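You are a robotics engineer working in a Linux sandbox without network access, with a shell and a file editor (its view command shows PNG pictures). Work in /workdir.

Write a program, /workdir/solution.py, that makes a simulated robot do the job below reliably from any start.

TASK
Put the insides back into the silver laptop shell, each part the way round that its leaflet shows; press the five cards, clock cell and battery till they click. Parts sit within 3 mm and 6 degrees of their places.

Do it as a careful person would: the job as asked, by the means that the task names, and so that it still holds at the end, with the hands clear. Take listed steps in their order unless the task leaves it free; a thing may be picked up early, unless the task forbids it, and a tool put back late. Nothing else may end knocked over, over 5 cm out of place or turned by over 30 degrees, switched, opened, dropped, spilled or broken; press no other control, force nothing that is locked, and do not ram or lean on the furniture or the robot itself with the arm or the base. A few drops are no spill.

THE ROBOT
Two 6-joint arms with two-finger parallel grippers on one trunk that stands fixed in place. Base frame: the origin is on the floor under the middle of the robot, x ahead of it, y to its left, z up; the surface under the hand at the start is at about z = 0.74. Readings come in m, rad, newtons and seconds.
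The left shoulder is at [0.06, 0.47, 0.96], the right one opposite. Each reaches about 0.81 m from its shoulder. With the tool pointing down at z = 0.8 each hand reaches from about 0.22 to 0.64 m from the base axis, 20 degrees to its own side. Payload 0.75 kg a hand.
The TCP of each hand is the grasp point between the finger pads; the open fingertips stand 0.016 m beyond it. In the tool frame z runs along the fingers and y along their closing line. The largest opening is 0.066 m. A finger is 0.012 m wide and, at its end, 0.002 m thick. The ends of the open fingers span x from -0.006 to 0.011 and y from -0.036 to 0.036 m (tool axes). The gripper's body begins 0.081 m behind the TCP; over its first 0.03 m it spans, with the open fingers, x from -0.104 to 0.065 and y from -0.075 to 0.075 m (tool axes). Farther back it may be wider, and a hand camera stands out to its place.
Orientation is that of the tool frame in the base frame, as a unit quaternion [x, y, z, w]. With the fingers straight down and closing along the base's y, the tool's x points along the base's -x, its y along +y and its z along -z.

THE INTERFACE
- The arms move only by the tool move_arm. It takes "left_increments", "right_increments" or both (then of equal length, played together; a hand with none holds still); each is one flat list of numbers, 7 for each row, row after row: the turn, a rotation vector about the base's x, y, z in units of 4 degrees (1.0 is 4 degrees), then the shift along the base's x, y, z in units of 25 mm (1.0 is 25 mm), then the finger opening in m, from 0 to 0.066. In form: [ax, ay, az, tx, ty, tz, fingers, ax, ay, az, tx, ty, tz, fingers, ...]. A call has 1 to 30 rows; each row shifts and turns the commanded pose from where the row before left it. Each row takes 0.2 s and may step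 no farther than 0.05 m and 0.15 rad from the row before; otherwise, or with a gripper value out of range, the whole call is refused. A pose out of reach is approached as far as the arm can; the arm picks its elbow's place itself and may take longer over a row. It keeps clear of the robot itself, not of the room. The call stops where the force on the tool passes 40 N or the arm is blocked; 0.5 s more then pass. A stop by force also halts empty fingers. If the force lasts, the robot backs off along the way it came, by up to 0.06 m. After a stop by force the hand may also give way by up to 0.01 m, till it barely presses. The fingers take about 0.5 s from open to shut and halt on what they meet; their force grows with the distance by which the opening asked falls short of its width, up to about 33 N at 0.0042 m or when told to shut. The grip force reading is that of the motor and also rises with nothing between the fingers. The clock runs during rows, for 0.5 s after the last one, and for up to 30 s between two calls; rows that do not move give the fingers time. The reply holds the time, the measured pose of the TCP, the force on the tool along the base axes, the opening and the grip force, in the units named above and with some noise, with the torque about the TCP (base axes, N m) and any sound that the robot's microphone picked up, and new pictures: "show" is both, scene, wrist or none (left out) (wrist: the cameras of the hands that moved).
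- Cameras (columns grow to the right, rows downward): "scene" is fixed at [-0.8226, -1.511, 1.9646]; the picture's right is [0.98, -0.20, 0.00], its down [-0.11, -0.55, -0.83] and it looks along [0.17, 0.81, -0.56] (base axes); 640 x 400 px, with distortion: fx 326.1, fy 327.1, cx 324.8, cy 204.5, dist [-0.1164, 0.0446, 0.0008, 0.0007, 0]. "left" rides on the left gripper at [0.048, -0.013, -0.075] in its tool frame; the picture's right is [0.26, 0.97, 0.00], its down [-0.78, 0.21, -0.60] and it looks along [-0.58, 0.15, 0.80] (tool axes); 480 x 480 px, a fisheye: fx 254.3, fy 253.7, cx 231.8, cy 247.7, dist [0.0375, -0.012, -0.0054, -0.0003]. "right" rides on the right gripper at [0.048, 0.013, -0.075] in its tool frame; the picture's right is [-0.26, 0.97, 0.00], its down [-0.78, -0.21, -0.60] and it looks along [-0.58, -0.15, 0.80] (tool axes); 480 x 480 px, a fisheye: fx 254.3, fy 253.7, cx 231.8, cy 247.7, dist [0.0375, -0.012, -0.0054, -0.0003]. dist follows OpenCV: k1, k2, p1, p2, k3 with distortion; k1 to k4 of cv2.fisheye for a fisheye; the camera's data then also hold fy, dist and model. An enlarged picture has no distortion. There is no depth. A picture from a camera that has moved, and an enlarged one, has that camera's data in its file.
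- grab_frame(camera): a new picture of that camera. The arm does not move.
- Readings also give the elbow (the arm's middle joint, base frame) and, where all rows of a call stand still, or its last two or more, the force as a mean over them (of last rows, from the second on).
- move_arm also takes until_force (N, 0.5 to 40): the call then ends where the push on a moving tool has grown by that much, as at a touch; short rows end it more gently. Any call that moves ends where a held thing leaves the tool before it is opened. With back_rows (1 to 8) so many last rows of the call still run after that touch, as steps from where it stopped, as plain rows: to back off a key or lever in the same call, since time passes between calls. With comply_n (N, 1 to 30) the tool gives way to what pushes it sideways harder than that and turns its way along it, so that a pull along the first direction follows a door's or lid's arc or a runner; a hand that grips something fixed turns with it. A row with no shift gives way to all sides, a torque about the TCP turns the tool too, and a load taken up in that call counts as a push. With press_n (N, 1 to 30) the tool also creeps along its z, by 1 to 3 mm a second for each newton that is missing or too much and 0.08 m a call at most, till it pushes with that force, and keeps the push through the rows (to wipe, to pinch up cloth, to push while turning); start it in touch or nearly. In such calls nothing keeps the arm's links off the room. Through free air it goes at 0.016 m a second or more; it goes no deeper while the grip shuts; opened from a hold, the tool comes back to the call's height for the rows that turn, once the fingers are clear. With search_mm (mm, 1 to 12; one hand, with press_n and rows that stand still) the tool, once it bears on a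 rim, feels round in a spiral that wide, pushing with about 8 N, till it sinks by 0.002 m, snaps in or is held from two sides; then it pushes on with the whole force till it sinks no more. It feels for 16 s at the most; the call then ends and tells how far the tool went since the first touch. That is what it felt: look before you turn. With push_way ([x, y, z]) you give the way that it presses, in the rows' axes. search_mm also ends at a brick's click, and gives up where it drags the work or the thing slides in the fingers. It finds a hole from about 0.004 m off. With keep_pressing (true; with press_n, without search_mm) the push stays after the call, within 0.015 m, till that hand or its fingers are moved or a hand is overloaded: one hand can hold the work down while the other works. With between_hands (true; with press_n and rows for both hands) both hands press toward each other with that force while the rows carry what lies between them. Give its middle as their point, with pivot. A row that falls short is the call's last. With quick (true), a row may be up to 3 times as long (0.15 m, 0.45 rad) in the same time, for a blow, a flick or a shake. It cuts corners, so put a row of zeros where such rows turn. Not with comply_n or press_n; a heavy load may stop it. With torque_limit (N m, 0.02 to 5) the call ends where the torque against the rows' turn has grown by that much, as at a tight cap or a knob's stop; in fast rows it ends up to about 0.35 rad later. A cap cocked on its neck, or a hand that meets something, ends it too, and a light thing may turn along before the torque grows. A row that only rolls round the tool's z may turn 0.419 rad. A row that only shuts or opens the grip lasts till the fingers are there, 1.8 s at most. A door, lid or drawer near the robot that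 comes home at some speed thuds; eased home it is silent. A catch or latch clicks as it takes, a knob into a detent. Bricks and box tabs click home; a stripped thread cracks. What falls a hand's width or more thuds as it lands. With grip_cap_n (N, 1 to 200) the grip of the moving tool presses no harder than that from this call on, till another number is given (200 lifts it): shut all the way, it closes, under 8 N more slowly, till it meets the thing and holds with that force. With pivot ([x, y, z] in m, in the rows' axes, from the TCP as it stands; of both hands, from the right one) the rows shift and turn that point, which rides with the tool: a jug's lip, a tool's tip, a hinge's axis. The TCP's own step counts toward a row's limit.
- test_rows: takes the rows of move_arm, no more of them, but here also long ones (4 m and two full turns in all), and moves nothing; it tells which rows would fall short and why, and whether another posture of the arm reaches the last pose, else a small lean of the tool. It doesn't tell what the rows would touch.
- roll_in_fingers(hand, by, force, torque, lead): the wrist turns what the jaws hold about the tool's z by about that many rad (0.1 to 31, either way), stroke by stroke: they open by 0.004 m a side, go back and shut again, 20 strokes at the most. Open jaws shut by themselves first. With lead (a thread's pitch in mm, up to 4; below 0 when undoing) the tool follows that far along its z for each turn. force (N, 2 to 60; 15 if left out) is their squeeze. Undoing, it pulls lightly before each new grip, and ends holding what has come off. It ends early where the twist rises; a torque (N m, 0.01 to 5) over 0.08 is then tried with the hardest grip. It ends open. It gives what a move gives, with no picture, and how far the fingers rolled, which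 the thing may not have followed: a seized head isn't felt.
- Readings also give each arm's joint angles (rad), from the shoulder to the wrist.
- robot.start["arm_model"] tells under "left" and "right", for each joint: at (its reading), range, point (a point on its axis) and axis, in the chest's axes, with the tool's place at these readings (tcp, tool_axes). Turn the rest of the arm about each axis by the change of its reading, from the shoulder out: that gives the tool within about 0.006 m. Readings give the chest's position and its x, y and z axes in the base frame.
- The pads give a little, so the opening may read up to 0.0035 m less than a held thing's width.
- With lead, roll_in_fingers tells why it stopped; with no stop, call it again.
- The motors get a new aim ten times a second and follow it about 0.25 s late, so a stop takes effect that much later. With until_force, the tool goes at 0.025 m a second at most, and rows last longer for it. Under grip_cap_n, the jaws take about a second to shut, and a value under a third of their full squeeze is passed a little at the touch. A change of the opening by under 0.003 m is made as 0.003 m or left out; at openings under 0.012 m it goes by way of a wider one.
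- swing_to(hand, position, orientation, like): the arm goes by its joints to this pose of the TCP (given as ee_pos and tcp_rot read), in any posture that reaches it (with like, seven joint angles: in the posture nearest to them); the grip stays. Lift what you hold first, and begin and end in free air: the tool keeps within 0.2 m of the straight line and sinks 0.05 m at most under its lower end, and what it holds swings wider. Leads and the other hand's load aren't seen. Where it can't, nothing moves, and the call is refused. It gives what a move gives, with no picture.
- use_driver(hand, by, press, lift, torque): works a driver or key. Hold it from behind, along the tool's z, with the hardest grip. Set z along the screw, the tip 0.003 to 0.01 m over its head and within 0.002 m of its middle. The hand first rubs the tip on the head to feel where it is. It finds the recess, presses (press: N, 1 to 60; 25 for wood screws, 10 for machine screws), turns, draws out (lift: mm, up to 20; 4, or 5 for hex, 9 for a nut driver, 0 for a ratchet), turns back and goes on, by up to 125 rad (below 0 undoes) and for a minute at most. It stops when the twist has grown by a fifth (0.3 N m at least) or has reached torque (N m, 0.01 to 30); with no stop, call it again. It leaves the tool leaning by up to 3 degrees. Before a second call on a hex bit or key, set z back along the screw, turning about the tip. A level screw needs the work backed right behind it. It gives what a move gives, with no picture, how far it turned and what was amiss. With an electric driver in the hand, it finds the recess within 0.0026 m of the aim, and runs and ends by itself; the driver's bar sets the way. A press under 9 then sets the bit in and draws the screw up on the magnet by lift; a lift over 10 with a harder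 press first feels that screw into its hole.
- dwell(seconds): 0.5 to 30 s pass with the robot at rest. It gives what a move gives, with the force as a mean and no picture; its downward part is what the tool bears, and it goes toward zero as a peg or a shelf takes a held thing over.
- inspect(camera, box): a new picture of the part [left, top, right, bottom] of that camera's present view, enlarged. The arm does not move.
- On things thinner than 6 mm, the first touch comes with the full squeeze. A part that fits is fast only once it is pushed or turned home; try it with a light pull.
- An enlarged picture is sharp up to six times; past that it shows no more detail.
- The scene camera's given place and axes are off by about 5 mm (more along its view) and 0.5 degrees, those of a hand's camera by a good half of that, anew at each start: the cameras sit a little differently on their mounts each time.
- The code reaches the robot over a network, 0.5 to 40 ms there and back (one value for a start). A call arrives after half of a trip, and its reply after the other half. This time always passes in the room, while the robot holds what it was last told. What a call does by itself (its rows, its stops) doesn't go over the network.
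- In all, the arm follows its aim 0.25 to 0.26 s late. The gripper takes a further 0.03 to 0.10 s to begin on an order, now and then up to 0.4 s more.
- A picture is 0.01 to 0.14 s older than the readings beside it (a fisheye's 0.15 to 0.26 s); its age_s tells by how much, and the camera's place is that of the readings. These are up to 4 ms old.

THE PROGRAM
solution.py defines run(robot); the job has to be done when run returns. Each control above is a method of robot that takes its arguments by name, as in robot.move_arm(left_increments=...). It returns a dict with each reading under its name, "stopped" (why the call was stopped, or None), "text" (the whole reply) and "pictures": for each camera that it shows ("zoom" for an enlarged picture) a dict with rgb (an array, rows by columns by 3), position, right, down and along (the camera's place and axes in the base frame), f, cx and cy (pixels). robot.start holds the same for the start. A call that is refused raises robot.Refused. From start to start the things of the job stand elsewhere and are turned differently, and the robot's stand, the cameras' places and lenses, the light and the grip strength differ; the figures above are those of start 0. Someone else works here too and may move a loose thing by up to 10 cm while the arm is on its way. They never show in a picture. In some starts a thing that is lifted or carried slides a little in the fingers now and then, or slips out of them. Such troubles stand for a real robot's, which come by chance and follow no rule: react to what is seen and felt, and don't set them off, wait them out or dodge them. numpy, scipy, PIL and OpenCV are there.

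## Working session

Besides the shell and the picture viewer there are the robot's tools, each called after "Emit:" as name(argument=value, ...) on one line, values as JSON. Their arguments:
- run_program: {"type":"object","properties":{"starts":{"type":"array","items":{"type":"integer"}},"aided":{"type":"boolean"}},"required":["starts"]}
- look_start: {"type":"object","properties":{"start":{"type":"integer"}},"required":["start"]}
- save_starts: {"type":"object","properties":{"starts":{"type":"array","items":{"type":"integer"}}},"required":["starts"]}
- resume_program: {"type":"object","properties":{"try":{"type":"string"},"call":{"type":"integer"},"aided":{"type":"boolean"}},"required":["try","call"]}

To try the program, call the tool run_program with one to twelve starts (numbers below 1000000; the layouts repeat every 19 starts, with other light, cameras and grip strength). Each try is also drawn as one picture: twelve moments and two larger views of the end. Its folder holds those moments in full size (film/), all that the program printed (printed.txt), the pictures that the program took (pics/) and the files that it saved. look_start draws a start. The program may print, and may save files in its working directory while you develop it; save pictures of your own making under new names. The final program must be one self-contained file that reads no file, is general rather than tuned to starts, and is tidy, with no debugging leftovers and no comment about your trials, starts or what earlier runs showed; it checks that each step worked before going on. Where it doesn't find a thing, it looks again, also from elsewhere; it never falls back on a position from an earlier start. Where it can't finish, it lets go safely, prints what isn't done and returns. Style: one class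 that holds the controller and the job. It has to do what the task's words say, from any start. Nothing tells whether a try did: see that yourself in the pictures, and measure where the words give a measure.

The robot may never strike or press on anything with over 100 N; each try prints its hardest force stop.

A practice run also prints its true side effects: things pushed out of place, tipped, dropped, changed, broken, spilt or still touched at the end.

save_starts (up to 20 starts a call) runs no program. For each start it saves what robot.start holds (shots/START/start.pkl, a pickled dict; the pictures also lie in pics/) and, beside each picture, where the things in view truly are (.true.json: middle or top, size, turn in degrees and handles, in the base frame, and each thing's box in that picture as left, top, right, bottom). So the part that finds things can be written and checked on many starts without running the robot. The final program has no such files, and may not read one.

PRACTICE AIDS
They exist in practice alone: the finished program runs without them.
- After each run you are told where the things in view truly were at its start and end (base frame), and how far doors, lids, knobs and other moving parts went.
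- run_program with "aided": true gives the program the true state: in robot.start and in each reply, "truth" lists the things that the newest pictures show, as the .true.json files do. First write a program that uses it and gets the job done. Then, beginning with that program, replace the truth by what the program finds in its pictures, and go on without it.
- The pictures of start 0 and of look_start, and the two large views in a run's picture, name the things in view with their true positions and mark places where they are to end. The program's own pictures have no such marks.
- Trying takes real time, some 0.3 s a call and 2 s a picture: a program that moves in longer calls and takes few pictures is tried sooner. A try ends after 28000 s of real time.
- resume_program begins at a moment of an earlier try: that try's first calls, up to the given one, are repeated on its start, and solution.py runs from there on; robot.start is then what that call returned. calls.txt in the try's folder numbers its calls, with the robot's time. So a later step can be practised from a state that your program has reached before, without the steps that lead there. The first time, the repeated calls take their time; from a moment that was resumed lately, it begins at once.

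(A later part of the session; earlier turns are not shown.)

```bash
cd /workdir; cat src/m_motion.py src/n_look.py
```

```text
# ---------------------------------------------------------------------------------------------------------------------
# The robot and its job.

TABLE = .74  # The table's height before it is measured.
ROOM = .26  # How far away a part is put that is in another's way.
TIP = pose((.003, 0, .0165))  # The point between the fingertips, in the tool's frame.
LENS = {'left': np.array([.045, -.013, -.0915]), 'right': np.array([.045, .013, -.0915])}  # From that point.
PARKED = {hand: pose((.3, SHOULDER[hand][1], .93), tool_axes(0)) for hand in HANDS}
TUCKED = .3, 1.85, 0, 1  # The four middle joints of an arm that is drawn in.

# Points of the gripper that have to keep before the face of the robot's stand, or above its top and the arms' bases.
BULK = MM * np.array([*product((-105, 55), (-20, 20), (-110, -134, -158)),
                      *product((-24, 21), (-65, 65), (-35, -78, -121))])
STAND, STAND_TOP, BASE_TOP = .181, .845, .891

# For calibration: well marked spots of the shell, the headings and leans to view them with, and the spread of the
# unknowns, which are each arm's joint offsets and camera mount, and the shell's pose.
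LANDMARKS = MM * np.array([(-115, 80, 8), (110, 85, 8), (-115, -25, 8), (135, -90, 8),
                           (55, -80, 8), (45, 45, 8), (-80, -95, 8)])
POSTURES = (0, 5), (0, -20), (0, 42), (70, 18), (140, -8), (-70, 30), (-140, -8), (0, 30), (35, 42)
ERROR_SPREAD = np.array([.02, .01, .01, .04, .04, .04, .003, .003, .003, .006, .006, .006] * 2
                        + [.1, .1, .001, .0002, .0002, .2])

# The middles of the wide views that cover one half of the table.
SWEEP = (.29, .13), (.48, .11), (.67, .11), (.67, .32), (.48, .32), (.29, .32), (.29, .53), (.48, .53), (.67, .53)


class LaptopAssembler:
    """Puts the parts back into the laptop. A step that does not work out raises a RuntimeError and is tried anew."""

    def __init__(self, robot):
        self.robot = robot
        self.reading = robot.start
        self.troubles = RuntimeError, ValueError, cv2.error, robot.Refused
        self.clicks = 0

        self.offsets = {hand: np.zeros(6) for hand in HANDS}
        self.aim = {hand: self.joints(hand) + slack(hand, self.joints(hand))[0] for hand in HANDS}
        self.opening = dict.fromkeys(HANDS, WIDEST)
        self.held = dict.fromkeys(HANDS)
        self.barred = []  # Poses at which an arm has come too near to the robot itself.

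        self.mount = {hand: np.eye(4) for hand in HANDS}
        self.light = dict.fromkeys(HANDS, 0)
        self.blur = dict.fromkeys(HANDS, 5 * MM)  # How well the fingers' place in a picture is known.
        self.optics = {}
        for hand in HANDS:
            picture = robot.start['pictures'][hand]
            self.optics[hand] = picture['f'], (picture['cx'], picture['cy']), self.lens(hand, picture)

        self.table = TABLE
        self.mat = None  # Its outline.
        self.bare = []  # The table beside the mat.
        self.clutter = []  # The pads and the leaflet.
        self.dropped = set()  # The kinds of parts that may lie anywhere and any way up.
        self.tried_berths = []
        self.shell = SimpleNamespace(kind='shell', solids=SHAPES['shell'], pose=None)
        self.parts = []
        for kind, base, x, y, z, yaw in STEPS:
            self.parts.append(SimpleNamespace(
                kind=kind, solids=SHAPES[kind], pose=None,
                base=next(thing for thing in (self.shell, *self.parts) if thing.kind == base),
                home=flat(x * MM, y * MM, z * MM, yaw * DEG),
                placed=False, clicked=False, trouble='its turn did not come',
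                clicks=0,  # The count of clicks heard before it was put in.
                misses=0,  # Grips or nudges in a row that came to nothing.
                shunned=[],  # Grips with which it did not get to where it should.
                lying=None))  # While a plate stands on edge: what it was, and where, when it lay flat.

    # Moving. All poses are those of the point between the fingertips.

    def joints(self, hand):
        """The joint angles as read, refined from the tool's pose, which is read more finely."""
        rough = np.array(self.reading[hand + '_joint angles'])[[0, 1, 3, 4, 5, 6]] * MIRROR[hand]
        tool = pose(self.reading[hand + '_ee_pos'], Rotation.from_quat(self.reading[hand + '_tcp_rot']).as_matrix())
        fine = backward(hand, tool, rough)
        return fine if np.abs(fine - rough).max() < .03 else rough

    def tip(self, hand, q=None):
        """Where the fingertips truly are, or would be at some joint readings."""
        return forward(hand, (self.joints(hand) if q is None else q) + self.offsets[hand])[0] @ TIP

    def solve(self, hand, tip, near=None):
        return backward(hand, tip @ inverse(TIP), near) - self.offsets[hand]

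    def line(self, hand, goals, pace, start=None, near=None):
        """Joint angles along straight lines through the goals, one set for each row."""
        start, path = (self.tip(hand), [self.joints(hand)]) if start is None else (start, [near])
        for goal in goals:
            step = difference(goal, start)
            count = int(max(norm(step[:3]) / pace, norm(step[3:]) / min(.11, 10 * pace))) + 1
            for share in np.arange(1, count + 1) / count:
                path.append(self.solve(hand, nudged(start, step * share), path[-1]))
                if np.isnan(path[-1]).any():
                    raise RuntimeError('out of reach')
            start = goal
        return path[1:]

    def send(self, hand, aims, **options):
        """Plays the joints' aims as rows; gives the reason if the robot stops."""
        rows, before = [], forward(hand, self.aim[hand])[0]
        for aim in aims:
            after = forward(hand, aim)[0]
            step = difference(after, before)
            count = int(max(norm(step[:3]) / .048, norm(step[3:]) / .145)) + 1
            rows += [[*step[3:] / count / (4 * DEG), *step[:3] / count / .025, self.opening[hand]]] * count
            before = after
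        for first in range(0, len(rows), 30):
            increments = [float(value) for row in rows[first:first + 30] for value in row]
            self.reading = self.robot.move_arm(**{hand + '_increments': increments}, **options)
            self.clicks += any(sound in self.reading['text'] for sound in ('snap', 'click'))
            if self.reading['stopped']:
                self.aim[hand] = self.joints(hand)
                if self.held[hand] and 'left the tool' in self.reading['stopped']:
                    self.lose(hand)
                return self.reading['stopped']
        self.aim[hand] = aims[-1]
        return None

    def play(self, hand, path, push=(0, 0, 0), opening=None, wait=0, free=True, **options):
        """Follows joint angles, aiming ahead by the joints' sag and friction and by the force to push with.
        After a motion through free air, where the arm has come to rest tells where its aim truly is."""
        if opening is not None:
            self.opening[hand] = float(np.clip(opening, 0, WIDEST))
        start = before = self.joints(hand)
        sense, aims = np.zeros(6), []
        for q, force in zip(path, np.broadcast_to(push, (len(path), 3))):
            sense = np.clip(sense + (q - before) / .0007, -1, 1)
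            sag, band = slack(hand, q)
            aims.append(q + sag + band * sense + force @ forward(hand, q)[1][:3] / STIFFNESS)
            before = q
        stopped = self.send(hand, aims + [aims[-1] if aims else self.aim[hand]] * wait, **options)
        if free and not stopped:
            q = self.joints(hand)
            sag, band = slack(hand, q)
            slid = (q - start) * sense > .0015
            lead = self.aim[hand] - q - sag
            self.aim[hand] = self.aim[hand] + .7 * (np.where(slid, band * sense, np.clip(lead, -band, band)) - lead)
        return stopped

    def move(self, hand, *goals, pace=.02, **options):
        return self.play(hand, self.line(hand, goals, pace), **options)

    def steering(self, hand, goal):
        """What the held part, or else the fingertips, lack to a goal in x, y, z and turn, and the joint steps for each
        of these. The shoulder does the upright part, and the wrist, which has the least friction, the rest."""
        place = self.tip(hand) @ self.held[hand].place if self.held[hand] else self.tip(hand)
        tool, jacobian = forward(hand, self.joints(hand) + self.offsets[hand])
        jacobian[:3] += np.cross(jacobian[3:].T, (place - tool)[:3, 3]).T
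        steps, rows = np.eye(6)[:, [1, 3, 4, 5]], [0, 1, 2, 5]
        return difference(goal, place)[rows], steps @ np.linalg.inv((jacobian @ steps)[rows])

    def bearing(self, hand):
        """The upward force that the shoulder feels, its own friction included."""
        force = np.array(self.reading.get(hand + '_mean force', self.reading[hand + '_ft_force']))
        lever = apply(self.tip(hand), (0, 0, -HAND)) - SHOULDER[hand]
        return force[2] - lever[2] * (force[:2] @ lever[:2]) / (lever[:2] @ lever[:2])

    def hover(self, hand, tip):
        """Comes down slowly to a pose; gives the bearing beyond which the hand can be taken to touch something."""
        self.move(hand, tip, pace=.004, wait=2)
        heavy = self.held[hand] and HANDLING[self.held[hand].part.kind].squeeze > 50
        return np.clip(self.bearing(hand), 0 if heavy else 2.2, 4) + 2.5

    def lower(self, hand, goal, stop, rim, touch):
        """Lets the hand down to the height `stop` over a goal, or till it touches, and gives the height reached.
        It is lined up with the goal by the time that it passes the height of a rim."""
        patience = 5
        for _ in range(40):
            miss, steps = self.steering(hand, goal)
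            height = -miss[2]
            if height < stop + .4 * MM or self.bearing(hand) > touch:
                break
            ground = rim if height > rim - 1.5 * MM else max(stop, 0)
            sink = min(height - stop, max(1.1 * MM, (height - ground) / 2), 3 * MM if self.held[hand] else np.inf)
            if height < rim - 1.5 * MM and self.held[hand]:
                miss *= 0
            elif patience and rim < height < rim + 2.5 * MM and norm(miss[:2]) + .02 * abs(miss[3]) > .45 * MM:
                sink, patience = 0, patience - 1
            self.send(hand, [self.aim[hand] + steps @ (miss * (.7, .7, 0, .7) - (0, 0, sink, 0))] * 3)
            if "robot's body" in self.reading['text']:
                self.barred.append(self.tip(hand))
                raise RuntimeError('the arm would meet the robot')
        return height

    def hop(self, hand, goal, rise):
        """Lifts the hand a little and leaves it ready to come down toward a goal."""
        miss, steps = self.steering(hand, goal)
        aim = self.aim[hand] + steps @ (miss * (1, 1, 0, 1) + (0, 0, rise, 0))
        over = aim + steps[:, 2] * 1.5 * MM - 2 * slack(hand, self.joints(hand))[1] * (0, 1, 0, 0, 0, 0)
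        self.send(hand, [over, over, (over + aim) / 2, aim, aim, aim])

    def withdraw(self, hand, back=(0, 0, 0)):
        tip = shifted(self.tip(hand), back)
        self.move(hand, shifted(tip, UP * .004), self.raised(hand, tip, tip[2, 3] + .03), pace=.006)

    def headroom(self, hand, tips):
        """How far the gripper keeps from the robot's own stand, as a share of a safe distance."""
        x, y, z = np.moveaxis(apply(tips, BULK), -1, 0)
        top = np.where(np.abs(y - SHOULDER[hand][1]) < .06, BASE_TOP, STAND_TOP)
        return np.minimum(np.maximum((x - STAND) / .02, (z - top) / .04).min(-1), 1)

    def allowed(self, hand, tips, margin=.02):
        """Whether the arm reaches poses with its gripper clear of the table and of the robot's own stand."""
        free = self.headroom(hand, tips) > 0
        for tip in self.barred:
            free &= (norm((tips - tip)[..., :3, 3]) > .04) | (norm(norm((tips - tip)[..., :3, :3])) > .3)
        lowest = (tips[..., 2, :3] @ BODY.T).min(-1) + tips[..., 2, 3]
        return free & (lowest > self.table + .022) & (leeway(self.solve(hand, tips)) > margin)

    def ceiling(self, points, reach):
        """A height that is safely above all that lies within reach of some points."""
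        tops = [apply(thing.pose, corners(thing.solids))[:, 2].max() for thing in self.things(*self.clutter)
                if norm(points[..., :2] - thing.pose[:2, 3]).min() < reach]
        top = max(tops, default=self.table)
        return top + np.clip(.6 * (top - self.table), .018, .035)

    def bulk(self, hand, tips):
        """Points of a hand and of its load at some poses."""
        hold = self.held[hand]
        load = [apply(hold.place, corners(hold.part.solids))] if hold else []
        return apply(tips, np.vstack([gripper(self.opening[hand]), *load]))

    def brushes(self, hand, tips):
        """Whether a hand or its load would come near the leaflet at any of some poses."""
        leaflets = [thing for thing in self.clutter if thing.kind == 'leaflet']
        return (clearance(self.bulk(hand, np.array(tips)), leaflets) < .012).any()

    def raised(self, hand, tip, height):
        """A pose with the hand and its load above a height, drawn in as far as the arm's reach needs."""
        rise = max(0, height - self.bulk(hand, tip)[:, 2].min())
        inward = unit((SHOULDER[hand] - tip[:3, 3]) * (1, 1, 0))
        for back in np.arange(0, .15, .005):
            goal = shifted(tip, UP * rise + inward * back)
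            if leeway(self.solve(hand, goal)) > -.01:
                return goal
        return tip

    def arc(self, hand, start, goal, first, height):
        """Joint angles along a straight line above a height, with the wrist turning the way that its joints allow."""
        last = self.solve(hand, goal)
        if np.isnan(last).any():
            raise RuntimeError('out of reach')
        count = int(max(norm(goal[:3, 3] - start[:3, 3]) / .035, np.abs(last - first).max() / .12)) + 1
        path = []
        for share in np.arange(1, count + 1) / count:
            q = first + share * (last - first)
            tip = pose(start[:3, 3] + share * (goal - start)[:3, 3], self.tip(hand, q)[:3, :3])
            straight = self.solve(hand, self.raised(hand, tip, height), q)
            path.append(straight if leeway(straight) > -.01 else q)
        return path

    def crossing(self, hand, start, goal, first, height):
        """An arc or, where the leaflet stands in its way, three of them by way of poses with the arm drawn in."""
        path = self.arc(hand, start, goal, first, height)
        if self.brushes(hand, [self.tip(hand, q) for q in path]):
            tucked = [forward(hand, np.r_[q[0], TUCKED, q[5]])[0] @ TIP for q in (first, path[-1])]
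            path = [first]
            for before, after in pairwise([start, *(self.raised(hand, tip, height) for tip in tucked), goal]):
                path += self.arc(hand, before, after, path[-1], height)
        return path

    def travel(self, hand, goal, **options):
        """Takes a hand to a pose, above everything on the table and with the other hand out of the way."""
        other = HANDS[hand == 'left']
        if norm((self.tip(other) - goal)[:2, 3]) < .36 and norm((self.tip(other) - PARKED[other])[:3, 3]) > .05:
            self.travel(other, PARKED[other])
        start, hold = self.tip(hand), self.held[hand]
        step = difference(goal, start)
        if norm(step[:2]) < .012 and norm(step[3:]) < .15:
            self.move(hand, goal, **options)
            return
        reach = .12 + (norm(corners(hold.part.solids)).max() if hold else .08)
        height = self.ceiling(np.linspace(start[:2, 3], goal[:2, 3], 20), reach)
        height = max(height, self.table + (.042 if hold else .075))
        first, last = (self.raised(hand, tip, height) for tip in (start, goal))
        path = self.line(hand, [first, first], .015) if first[2, 3] > start[2, 3] else []
        path += self.crossing(hand, first, last, path[-1] if path else self.joints(hand), height)
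        path += self.line(hand, [last, goal], .015, last, path[-1]) if last[2, 3] > goal[2, 3] else []
        if self.play(hand, path, **options):
            raise RuntimeError(f'the {hand} arm was stopped on its way')

    # Looking and calibrating.

    def lens(self, hand, picture):
        """The pose of a picture's camera relative to the fingertips, before calibration."""
        axes = np.transpose([picture['right'], picture['down'], picture['along']])
        return pose(LENS[hand], forward(hand, self.joints(hand))[0][:3, :3].T @ axes)

    def snapshot(self, hand, point, size):
        """An enlarged view round a point from where the hand is now."""
        (focal, centre, lens), tip = self.optics[hand], self.tip(hand)
        ray = apply(inverse(tip @ self.mount[hand] @ lens), point)
        half = np.clip(focal * np.arctan(size / 2 / norm(ray)), 45, 200)
        middle = np.clip(centre + unit(ray[:2]) * focal * np.arctan2(norm(ray[:2]), ray[2]), half, 480 - half)
        frame = [int(edge) for edge in (*(middle - half), *(middle + half))]
        picture = self.robot.inspect(camera=hand, box=frame)['pictures']['zoom']
        given = self.lens(hand, picture)
        view = make_view(picture, tip @ self.mount[hand] @ given, self.light[hand],
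                         hand=hand, joints=self.joints(hand), given=given, point=point, size=size)
        self.light[hand] = view.light
        return hide(view, fingers(tip, self.reading[hand + '_finger_gap'], self.blur[hand]))

    def look(self, point, size, hands=HANDS, wish=None, tilt=.15):
        """Moves a hand's camera over a point and takes a view, as steeply as it can or else nearest to `wish`:
        a heading, from straight out, and a lean in degrees. The line of sight lies at `tilt` to the fingers."""
        options, floor = [], max(self.table + .058, self.ceiling(point, .16) - .015)
        headings, leans = np.radians([0, 35, -35, 70, -70, 105, -105, 140, -140]), np.radians([-20, -8, 5, 18, 30, 42])
        for hand, heading, lean in product(hands, headings, leans):
            outward = np.arctan2(*(point - SHOULDER[hand])[1::-1])
            axes = tool_axes(outward + heading, lean)
            ray = axes @ (-np.sin(tilt), 0, np.cos(tilt))
            position = point - axes @ LENS[hand] - ray * max(.12, size * .9)
            tip = pose(position + ray / ray[2] * max(0, floor - position[2]), axes)
            if not self.allowed(hand, tip, .05) or self.brushes(hand, [tip]):
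                continue
            if wish:
                cost = norm(turn_vector(axes @ tool_axes(outward + wish[0] * DEG, wish[1] * DEG).T))
            else:
                cost = np.arccos(-ray[2]) + .1 * norm(self.solve(hand, tip) - self.joints(hand))
            options.append((cost, hand, tip))
        if not options:
            raise RuntimeError('no place to look from')
        _, hand, tip = min(options, key=lambda option: option[0])
        self.travel(hand, tip, wait=3, opening=WIDEST)
        return self.snapshot(hand, point, size)

    def find_shell(self, hand):
        """A first view of the whole shell, sought from one place after another, and the shell's fit in it."""
        for spot in ((.39, .04), (.45, -.1), (.45, .18), (.3, 0)):
            view = self.look(np.array([*spot, self.table + .006]), .42, [hand], tilt=.1)
            fits = [fit(SHAPES['shell'], flat(x, y, self.table, yaw + half), [view], [.02] * 3 + [.06] * 3, .025)
                    for _, x, y, yaw in search('shell', survey(view, view.point, .33, .003), 3) for half in (0, np.pi)]
            best = max(fits, key=merit)
            if best.quality > .65 and best.count > 120:
                return view, best
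        raise RuntimeError('the shell was not found')

    def calibrate(self):
        """Finds the shell, the joints' offsets and the cameras' mounts from views of the shell in many postures."""
        sightings, errors = [], np.zeros(len(ERROR_SPREAD))
        for hand in HANDS:
            view, found = self.find_shell(hand)
            origin = self.shell.pose if sightings else flat(*found.pose[:2, 3], TABLE, yaw_of(found.pose))
            sightings.append((view, found))
            errors = self.adjust(sightings, np.r_[errors[:-6], np.zeros(6)], origin)
            marks = apply(self.shell.pose, LANDMARKS)
            nearest = marks[np.argsort(norm(marks - SHOULDER[hand]))]
            for mark, wish in zip(nearest[[1, 0, 2, 3, 0, 1, 0, 4, 2]], POSTURES):
                view = self.look(mark, .16, [hand], wish)
                error = 3 * MM + 2.5 * self.blur[hand]
                found = fit(SHAPES['shell'], self.shell.pose, [view], [.005] * 3 + [.02] * 3, error)
                if found.quality > .65 and found.count > 80:
                    sightings.append((view, found))
                    errors = self.adjust(sightings, errors, origin)
                    self.blur[hand] = max(.5 * MM, .65 * self.blur[hand])
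            if self.blur[hand] > .6 * MM:
                raise RuntimeError(f'the {hand} arm could not be calibrated')

    def adjust(self, sightings, errors, origin):
        """Solves for both arms' joint offsets and camera mounts and for the shell's shift from `origin`.
        Each sighting is weighed at its focus, where the camera's axis meets the shell."""
        floor = np.diag([.3 * MM] * 3 + [.0015] * 3) ** 2
        measured = []
        for view, found in sightings:
            camera = inverse(found.pose) @ view.camera
            focus = pose(camera[:3, 3] - camera[:3, 2] * camera[2, 3] / camera[2, 2])
            lever = np.eye(6)
            lever[:3, 3:] = np.cross(focus[:3, 3], np.eye(3))
            spread = lever @ np.linalg.inv(found.information + np.eye(6)) @ lever.T + floor
            measured.append((view, inverse(camera) @ focus, inverse(focus), np.linalg.inv(np.linalg.cholesky(spread))))

        def unpack(values, hand):
            first, place = 12 * HANDS.index(hand), pose(LENS[hand])
            return values[first:first + 6], nudged(place, values[first + 6:first + 12]) @ inverse(place)

        def misses(values):
            arms, shell = {hand: unpack(values, hand) for hand in HANDS}, inverse(nudged(origin, values[-6:]))
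            rows = [values / ERROR_SPREAD]
            for view, focus, back, weight in measured:
                offsets, mount = arms[view.hand]
                tool = forward(view.hand, view.joints + offsets)[0]
                rows.append(weight @ difference(back @ shell @ tool @ TIP @ mount @ view.given @ focus, np.eye(4)))
            return np.concatenate(rows)

        errors = least_squares(misses, errors, loss='soft_l1', f_scale=2, x_scale=.001, ftol=1e-4).x
        for hand in HANDS:
            self.offsets[hand], self.mount[hand] = unpack(errors, hand)
        self.shell.pose = nudged(origin, errors[-6:])
        self.table = self.shell.pose[2, 3]
        return errors
```

```bash
cd /workdir; cat src/c_vision.py; sed -n 165,215p src/b_models.py | head -0; sed -n 128,180p src/b_models.py | tail -20
```

```text
# ---------------------------------------------------------------------------------------------------------------------
# Views. A view is an undistorted picture, in logarithmic tones, with its camera's pose.
# Its fourth channel tells what is not hidden.

def tones(rgb):
    return np.log(np.asarray(rgb, np.float32) + 14)


def daylight(image, before):
    """How far the tones of the mat lie from its own colour; `before` where too little of it shows."""
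    pixels = image[::3, ::3, :3]
    red, green, blue = np.moveaxis(pixels, 2, 0)
    mat = (blue - red > .25) & (green - red > .12) & (green > 4.3)
    return np.median(pixels[mat], 0) - tones(COLOURS['mat']) if mat.mean() > .15 else before


def make_view(picture, camera, light, **notes):
    image = np.dstack([tones(picture['rgb']), np.ones(picture['rgb'].shape[:2], np.float32)])
    return SimpleNamespace(image=image, camera=camera, light=daylight(image, light), focal=picture['f'],
                           centre=np.array([picture['cx'], picture['cy']]), **notes)


def project(view, points):
    local = apply(inverse(view.camera), points)
    return local[..., :2] / np.maximum(local[..., 2:], 1e-4) * view.focal + view.centre


def sample(image, pixels):
    pixels = np.clip(pixels, -9, 9999).astype(np.float32)
    return cv2.remap(image, pixels[..., 0], pixels[..., 1], cv2.INTER_LINEAR)


def rectified(view, place, xs, ys):
    """The view on a grid in a plane."""
    scale = view.focal / norm(view.camera[:3, 3] - place[:3, 3])
    image = cv2.GaussianBlur(view.image, (0, 0), max(.3, .45 * (xs[1] - xs[0]) * scale))
    grid = np.dstack([*np.meshgrid(xs, ys), np.zeros((len(ys), len(xs)))])
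    return sample(image, project(view, apply(place, grid)))


def bodies(solids, place):
    """The corners of each solid at a place."""
    return [apply(place, corners([solid])) for solid in solids]


def hide(view, obstacles):
    """The view with convex bodies, given by their corners, marked as hiding what lies behind them."""
    mask = np.ones(view.image.shape[:2], np.uint8)
    for body in obstacles:
        depth = apply(inverse(view.camera), body)[:, 2:] - .015
        ahead = depth[:, 0] > 0
        if ahead.any():
            front, front_depth = body[ahead, None], depth[ahead, None]
            cuts = front + (body[~ahead] - front) * front_depth / (front_depth - depth[~ahead])
            outline = project(view, np.vstack([body[ahead], cuts.reshape(-1, 3)]))
            cv2.fillConvexPoly(mask, cv2.convexHull(np.int32(np.clip(outline, -3e4, 3e4))), 0)
    image = view.image.copy()
    image[..., 3] *= mask
    return SimpleNamespace(**{**vars(view), 'image': image})


def cast(eye, points):
    """Where the rays from the eye through the points meet the plane z = 0."""
    return eye[:2] + (points[..., :2] - eye[:2]) * eye[2] / np.maximum(eye[2] - points[..., 2:], 1e-3)


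def paint(solids, eye, origin, size, step):
    """The face seen at each cell of the plane z = 0: 2 i + 1 on top of solid i, 2 i + 2 on its side, else 0."""
    faces = np.zeros(np.ceil(size[::-1] / step).astype(int) + 1, np.int16)
    levels = sorted({z for solid in solids for z in (solid.low, solid.high)})

    def fill(points, face):
        outline = np.rint((cast(eye, points) - origin) / step * 8).astype(np.int32)
        cv2.fillConvexPoly(faces, cv2.convexHull(outline), face, shift=3)

    for below, above in zip(levels[:1] + levels, levels):
        for index, solid in enumerate(solids):
            if solid.low <= below < above <= solid.high:
                fill(np.vstack([level(solid, below), level(solid, above)]), 2 * index + 2)
        for index, solid in enumerate(solids):
            if solid.high == above:
                fill(level(solid, above), 2 * index + 1)
    return faces


# ---------------------------------------------------------------------------------------------------------------------
# Measuring a pose. The tones across each visible edge of a shape are drawn and are sought in the picture nearby.

PROFILE = 4  # Steps to either side of an edge.


def edges(solids):
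    """Start, end and solid of all level edges, and whether each is an upper one."""
    rings = [(level(solid, z), index, z == solid.high)
             for index, solid in enumerate(solids) for z in dict.fromkeys((solid.high, solid.low))]
    return (np.vstack([ring for ring, _, _ in rings]),
            np.vstack([np.roll(ring, -1, 0) for ring, _, _ in rings]),
            np.concatenate([[index] * len(ring) for ring, index, _ in rings]),
            np.concatenate([[upper] * len(ring) for ring, _, upper in rings]))


def visible_edges(solids, place, view, step):
    """Points on the edges that a view shows: each with its normal, its solid and the faces seen across it."""
    start, end, owner, upper = edges(solids)
    length = norm(end - start)
    ends = np.cumsum(length)
    at = np.arange(step, ends[-1], np.clip(ends[-1] / 1200, 2 * step, 7 * step))
    edge = np.searchsorted(ends, at)
    points = start[edge] + (end - start)[edge] * (1 - (ends[edge] - at) / length[edge])[:, None]
    normals, owner = np.cross(unit(end - start), UP)[edge], owner[edge]

    eye = apply(inverse(place), view.camera[:3, 3])
    clear = sample(view.image[..., 3], project(view, apply(place, points))[None])[0] > .99
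    facing = upper[edge] | (((eye - points) * normals).sum(1) > 0)
    steep = norm(eye - points) < 2.5 * (eye[2] - points[:, 2])
    points, normals, owner = (values[clear & facing & steep] for values in (points, normals, owner))
    if len(points) < 8:
        return None

    spots = cast(eye, points)
    origin = spots.min(0) - (PROFILE + 3) * step
    canvas = paint(solids, eye, origin, np.ptp(spots, axis=0) + (2 * PROFILE + 6) * step, step / 3)
    thirds = np.arange(-3 * PROFILE - 3, 3 * PROFILE + 4)
    cells = np.rint((spots - origin)[:, None] * 3 / step + thirds[:, None] * normals[:, None, :2]).astype(int)
    faces = canvas[cells[..., 1], cells[..., 0]]
    own = (faces[:, 3 * PROFILE + 1] - 1) // 2 == owner
    return [values[own] for values in (points, normals, owner, faces)] if own.sum() >= 8 else None


def draw_profiles(solids, faces, real, light):
    """The tones to expect across edges, and which edges belong to bare metal.
    The brightness, the background and what the metal mirrors are taken from the real tones round about."""
    reach = real.shape[1] // 2 - PROFILE
    palette = tones([(0, 0, 0)] + [np.multiply(COLOURS[solid.colour], shade) for solid in solids for shade in (1, .45)])
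    plain = palette[faces]
    tops = faces[:, 3:-3:3] % 2 == 1
    gain = np.median((real[:, reach:-reach, :3] - plain[:, 3:-3:3])[tops], 0) if tops.any() else np.zeros(3)
    tint = gain - light - np.mean(gain - light)
    lit = np.float32(plain + (gain - tint * max(0, 1 - .12 / (norm(tint) + 1e-6))))

    mirrors = np.array([False] + [solid.colour == 'metal' for solid in solids for _ in SIDES])[faces]
    sheen = plain + (np.median(real[:, :reach + 2, :3].mean(2), 1)[:, None] - plain.mean(2))[..., None]
    background = (faces == 0) | mirrors & (faces % 2 == 0)
    drawn = np.where(mirrors[..., None], sheen, lit)
    drawn = np.where(background[..., None], real[:, -3:, :3].mean(1)[:, None], drawn)
    return gaussian_filter1d(drawn, 2.6, axis=1)[:, 3:-3:3], mirrors.any(1)


def match_edges(solids, place, view, step, reach):
    """For points on the visible edges: how well the picture agrees at each shift across the edge, in steps,
    how a small motion of the shape would shift each point, and the solid that it belongs to."""
    visible = visible_edges(solids, place, view, step)
    if not visible:
        return None
    points, normals, owner, faces = visible
    eye = apply(inverse(place), view.camera[:3, 3])

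    pixel = np.median(norm(eye - points)) / view.focal
    image = cv2.GaussianBlur(view.image, (0, 0), max(.5, .7 * step / pixel))
    shifts = np.arange(-reach - PROFILE, reach + PROFILE + 1)
    lines = np.c_[cast(eye, points), np.zeros(len(points))][:, None] + shifts[:, None] * normals[:, None] * step
    along = np.cross(normals, UP)[:, None] * step
    real = np.mean([sample(image, project(view, apply(place, lines + along * side))) for side in (-1, 0, 1)], 0)
    drawn, metal = draw_profiles(solids, faces, real, view.light)

    taper = np.hanning(2 * PROFILE + 2)[1:-1]
    expected = np.diff(drawn, axis=1)
    found = sliding_window_view(np.diff(real[..., :3], axis=1), 2 * PROFILE, axis=1)
    contrast = np.einsum('ntc,ntc,t->n', expected, expected, taper)[:, None]
    energy = np.einsum('nkct,nkct,t->nk', found, found, taper)
    overlap = np.einsum('ntc,nkct,t->nk', expected, found, taper)
    scores = overlap / np.sqrt((contrast + 1e-6) * (energy + .03 * contrast + 4e-4))
    clear = sliding_window_view(real[..., 3], 2 * PROFILE + 1, axis=1)[..., 1:-1].min(2) > .95
    keep = clear[:, reach] & (contrast[:, 0] > np.where(metal, .003, .012))
    if keep.sum() < 8:
        return None

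    depth = eye[2] - points[:, 2:]
    pull = (normals + UP * ((points - eye) * normals).sum(1)[:, None] / depth) * eye[2] / depth / step
    return (scores * clear)[keep], np.c_[pull, np.cross(points, pull)][keep], owner[keep]


def pick_peaks(scores, expected, spread):
    """The best shift near the expected one in each row of scores, and its score."""
    reach, rows = scores.shape[1] // 2, np.arange(len(scores))
    before, middle, after = scores[:, :-2], scores[:, 1:-1], scores[:, 2:]
    bend = np.maximum(4 * middle - 2 * before - 2 * after, 1e-6)
    shifts = np.arange(1 - reach, reach) + np.clip((after - before) / bend, -.5, .5)
    peaks = np.where((middle >= before) & (middle > after), np.maximum(middle, 0), 0)
    best = np.argmax(peaks ** 3 / (1 + ((shifts - expected[:, None]) / spread) ** 2), 1)
    return shifts[rows, best], peaks[rows, best]


def best_slide(scores, rows, doubt):
    """The shift and turn in the plane, out of a lattice of them, that brings the most edges into agreement."""
    reach = scores.shape[1] // 2
    span = np.minimum(reach / np.maximum(np.percentile(np.abs(rows), 90, axis=0), 1e-9), 2.5 * doubt)
    lattice = np.mgrid[-1:1:13j, -1:1:13j, 0:1, 0:1, 0:1, -1:1:9j].reshape(6, -1).T * span
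    shifts = np.clip(np.rint(lattice @ rows.T).astype(int), -reach - 1, reach + 1)
    gains = np.pad(np.maximum(scores, 0) ** 3, ((0, 0), (1, 1)))[np.arange(len(rows)), shifts + reach + 1]
    return lattice[np.argmax(gains.sum(1) - np.square(lattice / doubt).sum(1) / 2)]


def fit(solids, guess, views, doubt, error=4 * MM):
    """Fits a shape's pose to its edges in the views, from coarse to fine. Gives the pose, the share (quality) and the
    count of the edge points that agree with it, and the information that they hold.
    `doubt` is the guess's spread along and about its own axes. Of a very tall shape only the top is fitted."""
    if solids[0].high > .1:
        top = flat(0, 0, solids[0].high)
        found = fit(moved(solids[1:], inverse(top)), guess @ top, views, doubt, error)
        found.pose = found.pose @ inverse(top)
        return found
    finest = max(.2 * MM, min(1.25 * apply(inverse(guess), view.camera[:3, 3])[2] / view.focal for view in views))
    coarsest = max(error / 8, finest)
    steps = np.geomspace(coarsest, finest, int(np.log(coarsest / finest) / np.log(2.2) + 1.9))
    place, prior = guess, np.diag(1 / np.square(doubt))
    for stage, step in enumerate([coarsest, *steps[1:], finest]):
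        matches = [match for view in views if (match := match_edges(solids, place, view, step, 6 if stage else 10))]
        if not matches:
            return SimpleNamespace(pose=guess, quality=0, count=0, information=np.zeros((6, 6)))
        scores, rows, owner = map(np.concatenate, zip(*matches))
        back = difference(inverse(place) @ guess, np.eye(4))
        change = np.zeros(6) if stage else best_slide(scores, rows, np.array(doubt))
        for spread in (3, 3, 2, 2, 1.5, 1, .8, .8):
            shifts, peaks = pick_peaks(scores, rows @ change, spread)
            misses = (shifts - rows @ change) / spread
            weights = np.clip(2 * peaks - .7, 0, 1) / (1 + misses ** 2) ** 2 / (2 + len(rows) / 100)
            information = rows.T * weights @ rows
            change = np.linalg.solve(information + prior, rows.T * weights @ shifts + prior @ back)
        place = place @ nudged(np.eye(4), change)
    agrees = (peaks > .55) & (np.abs(shifts - rows @ change) < 1.8)
    votes = 1 / np.sqrt(np.bincount(owner)[owner] + 4)
    quality = agrees @ votes / votes.sum()
    return SimpleNamespace(pose=place, quality=quality, count=agrees.sum(), information=information)


def merit(found):
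    return found.quality * found.count


def refit(solids, guess, views, doubt, error=4 * MM):
    """A fit that, as long as it comes out poor, is begun anew from beside the guess."""
    best = fit(solids, guess, views, doubt, error)
    score = 1.45 * merit(best)
    for x, y in ((1, 0), (-1, 0), (0, 1), (0, -1)):
        if best.quality < .75:
            again = fit(solids, guess @ flat(.7 * error * x, .7 * error * y, 0), views, doubt, error / 2)
            if merit(again) > score:
                best, score = again, merit(again)
    return best


def doubts(kind, shift, height, tilt, yaw):
    """The spread of a guess. The round cell shows no turn, and a plate on edge little of its height and tilt."""
    if 'upright' in kind:
        shift, height, tilt = shift + .002, height / 5, tilt / 5
    return [shift, shift, height, tilt, tilt, .001 if 'cell' in kind else yaw]


def marking(view, solid, place):
    """How sharply the tones on top of a solid change."""
    xs, ys = (np.arange(-.8 * half, .8 * half, .25 * MM) for half in solid.outline.max(0))
    image = rectified(view, place @ flat(0, 0, solid.high), xs, ys)
    seen = (cv2.erode(image[..., 3], np.ones((9, 9))) > .99) & (np.hypot(*np.meshgrid(xs / xs[0], ys / ys[0])) < 1)
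    detail = np.abs(image[..., 1] - cv2.GaussianBlur(image[..., 1], (0, 0), 3))
    return np.percentile(detail[seen], 98) if seen.any() else 0


def face_up(view, found):
    """Whether a fit is good and its part shows the marks of its upper side."""
    least = .04 if found.kind == 'cell' else .12
    return found.quality > .55 and marking(view, SHAPES[found.kind][0], found.pose) > least


def handedness(view, place):
    """How much more a hinge looks like the right one than like the left one, in standard deviations."""
    view = hide(view, bodies(SHAPES['hinge'][1:], place))
    image = rectified(view, place @ flat(0, 0, .002), MM * np.arange(-15, 16), MM * np.arange(-17, 18))
    seen = cv2.erode(np.float32(image[..., 3] > .99), np.ones((3, 3)))

    def blurred(size):
        return cv2.GaussianBlur(image[..., 1] * seen, (0, 0), size) / (cv2.GaussianBlur(seen, (0, 0), size) + 1e-6)

    mottling = np.tanh((blurred(.7) - blurred(2.5)) / .015)[1::2, 1::2]
    pattern = np.vstack([-MOTTLING[::-1, ::-1], np.zeros((7, 15)), MOTTLING]) * seen[1::2, 1::2]
    return (mottling * pattern).sum() / (np.linalg.norm(pattern) + 1e-6)


# ---------------------------------------------------------------------------------------------------------------------
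# Seeking things by their colours in a survey: a wide view laid out on the table's plane.

SHINY = ('silver', 'steel', 'metal', 'chrome', 'brass', 'black', 'soot')
HUES = np.float32([[1 / 3, 1, 0], [1 / 3, -1, -1], [1 / 3, 0, 1]])


def survey(view, centre, half, step):
    """The hues on a level square round a point, the light taken from the mat."""
    line = np.arange(-half, half, step)
    image = rectified(view, pose(centre), line, line)
    hues = np.moveaxis((image[..., :3] - view.light) @ HUES, 2, 0).astype(np.float16, order='C')
    return SimpleNamespace(hues=hues, seen=image[..., 3] > .99, known=np.zeros_like(hues[0]),
                           origin=centre - (half, half, 0), step=step)


def resemblance(plan, name):
    """How much each cell of a survey is like a colour."""
    hue = tones(COLOURS[name]) @ HUES
    spread = np.float32([.3 if name in SHINY else .22, *(.06 + .12 * norm(hue[1:])) * np.array([1, 1.3])])
    return plan.seen / (1 + np.square((plan.hues - hue[:, None, None]) / spread[:, None, None]).sum(0) / 5) ** 2


def likeness(plan, name):
    """The same without what known things account for; without a name, how much each cell is like the background."""
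    known = np.float32(plan.known)
    if not name:
        return np.max([likeness(plan, 'mat'), likeness(plan, 'pink'), known], 0)
    like = resemblance(plan, name)
    return np.where(known > 0, like * np.clip(.25 + 3 * (like - known), .25, 1), like)


def discount(plan, eye, things):
    """Makes what a survey shows of known things count as background."""
    cells, z = len(plan.seen), plan.origin[2]
    solids = join(moved(thing.solids, flat(0, 0, -z) @ thing.pose) for thing in things)
    faces = paint(solids, eye - UP * z, plan.origin[:2], np.full(2, cells * plan.step), plan.step)[:cells, :cells]
    colours = np.array([-1] + [list(COLOURS).index(solid.colour) for solid in solids for _ in SIDES])[faces]
    for index, name in enumerate(COLOURS):
        if index in colours:
            area = cv2.dilate(np.uint8(colours == index), np.ones((5, 5)))
            plan.known = np.maximum(plan.known, np.float16(resemblance(plan, name) * area))


@cache
def stencils(kind, step):
    """A shape's colours, their shares in a score, some turns, and for each turn and colour a stencil:
    plus where the colour should be, minus round about."""
    solids = SHAPES[kind]
    radius = norm(corners(solids)[:, :2]).max()
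    cells = 2 * int(radius / step + 4.5) + 1
    middle = (4 * cells - 1) / 2
    faces = paint(solids, UP * 99, np.full(2, -middle * step / 4), np.full(2, cells * step), step / 4)
    faces = faces[:4 * cells, :4 * cells]
    names = np.array([''] + [solid.colour for solid in solids for _ in SIDES])[faces]
    around = cv2.dilate(np.uint8(faces > 0), np.ones((25, 25))) > 0
    areas = {name: around & (names == name) for name in sorted(set(names.flat)) if (names == name).sum() > 16 * 14}
    shares = np.sqrt([area.sum() for area in areas.values()])
    weights = [area / area.sum() - .7 * (around & ~area) / (around & ~area).sum() for area in areas.values()]
    weights = 16 * np.dstack(weights).astype(np.float32)
    yaws, turned = np.linspace(0, 360, 4 * int(radius / step * .7 + 1), endpoint=False), []
    for yaw in yaws:
        fine = cv2.warpAffine(weights, cv2.getRotationMatrix2D((middle, middle), -yaw, 1), weights.shape[:2])
        turned.append(cv2.split(cv2.resize(fine, (cells, cells), interpolation=cv2.INTER_AREA)))
    return list(areas), shares / shares.sum(), np.radians(yaws), turned


def summits(scores, count, radius):
    """The highest scores that lie apart from each other, with their columns and rows."""
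    for _ in range(count):
        row, column = np.unravel_index(scores.argmax(), scores.shape)
        yield scores[row, column], column, row
        cv2.circle(scores, (int(column), int(row)), int(radius), -1, -1)


def search(kind, plan, count=2):
    """The places in a survey that look most like a kind of thing, as (score, x, y, yaw)."""
    radius = norm(corners(SHAPES[kind])[:, :2]).max()
    shrink = max(1, int(np.sqrt(radius * .7 * MM) / 2.2 / plan.step + .5))
    step, size = plan.step * shrink, len(plan.seen) // shrink
    names, shares, yaws, turned = stencils(kind, round(step, 5))
    scores = np.zeros((len(yaws), size, size))
    for name, share, colour_stencils in zip(names, shares, zip(*turned)):
        layer = likeness(plan, name)[:size * shrink, :size * shrink]
        layer = np.pad(cv2.resize(layer, (size, size), interpolation=cv2.INTER_AREA), len(colour_stencils[0]) // 2)
        for score, stencil in zip(scores, colour_stencils):
            score += share * np.log(.08 + np.maximum(cv2.matchTemplate(layer, stencil, cv2.TM_CCORR), 0))
    scores, places = np.float32(scores), []
    for score, column, row in summits(np.exp(scores.max(0)), count, .7 * radius / step):
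        x, y = plan.origin[:2] + np.array([column, row]) * step + (step - plan.step) / 2
        places.append((score, x, y, yaws[scores[:, row, column].argmax()]))
    return places


def circles(view, centre, half, count=2):
    """The same, in a view, for the cell, which mirrors the room and is known by its round outline alone."""
    step = .7 * MM
    line = np.arange(-half, half, step)
    image = rectified(view, pose(centre), line, line)
    slopes = np.array([100 * cv2.Sobel(image[..., :3], -1, *order) for order in ((1, 0), (0, 1))])
    steepest = np.square(slopes).sum(0).argmax(2)
    dx, dy = np.int16(np.take_along_axis(slopes, steepest[None, ..., None], 3)[..., 0])
    outlines = (cv2.Canny(dx, dy, 10, 20, L2gradient=True) > 0) & (cv2.erode(image[..., 3], np.ones((5, 5))) > .99)
    y, x = np.mgrid[-18:19, -18:19] * step
    ring = np.clip(2 - np.abs(np.hypot(x, y) - .01) / (.65 * MM), 0, 1) / 100
    found, radial = 2 * np.arctan2(dy, dx), 2 * np.arctan2(y, x)
    scores = sum(cv2.filter2D(np.float32(outlines * wave(found)), -1, ring * wave(radial)) for wave in (np.cos, np.sin))
    return [(score, centre[0] + line[column], centre[1] + line[row], 0.)
            for score, column, row in summits(scores, count, 12)]


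    'modem': (
        box(0, 0, 26, 22, 0, 1.4, 'red') + box(-11.3, 0, 3, 17, 1.4, 1.4, 'gold')
        + box(2, 0, 18, 16, 1.4, 3, 'black') + box(2, 0, 14.1, 13.2, 3, 3, 'white')),
    'radio': (
        box(0, 0, 30, 27, 0, 1.4, 'green') + box(-13.3, 0, 3, 22, 1.4, 1.4, 'gold')
        + box(2, 0, 21.8, 20.8, 1.4, 3, 'chrome')),
    'cell': disc(0, 0, 20, 0, 3.2, 'metal'),
    'blower': (
        box(0, 0, 60, 60, 0, 10, 'black', 5) + disc(-2, 0, 17.3, 10, 10, 'white')
        + box(-27, 0, 5, 50.4, 10, 10, 'yellow')),
    'reader': (
        box(0, 0, 60, 42, 0, 1.4, 'green') + box(0, -4, 53.8, 32.8, 1.4, 8, 'chrome')
        + box(12, 16.8, 22, 4.8, 1.4, 4.4, 'cream') + join(box(x, -4, 4.8, 13.8, 8, 8, 'black') for x in (-16, 0, 16))),
    'port': (
        box(0, 0, 26, 42, 0, 1.4, 'green') + box(-9, 0, 4, 16, 1.4, 4.2, 'cream')
        + join(box(5, j * 10, 15, 14, 1.4, 8, 'chrome') for j in SIDES)),
    'jack': box(0, 0, 12, 16, 0, 14.4, 'yellow', 1) + box(0, -5, 9, 3.9, 15, 15, 'black'),
    'speaker': box(0, 0, 24, 38, 0, 11.4, 'black', 3.3) + box(0, 0, 9.1, 19.1, 12.3, 12.3, 'chrome', 4.4),
    'hinge': (
        box(0, 0, 34, 38, 0, 2, 'brass', 3) + join(disc(-10, j * 12, 5, 2, 2, 'black') for j in SIDES)
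```

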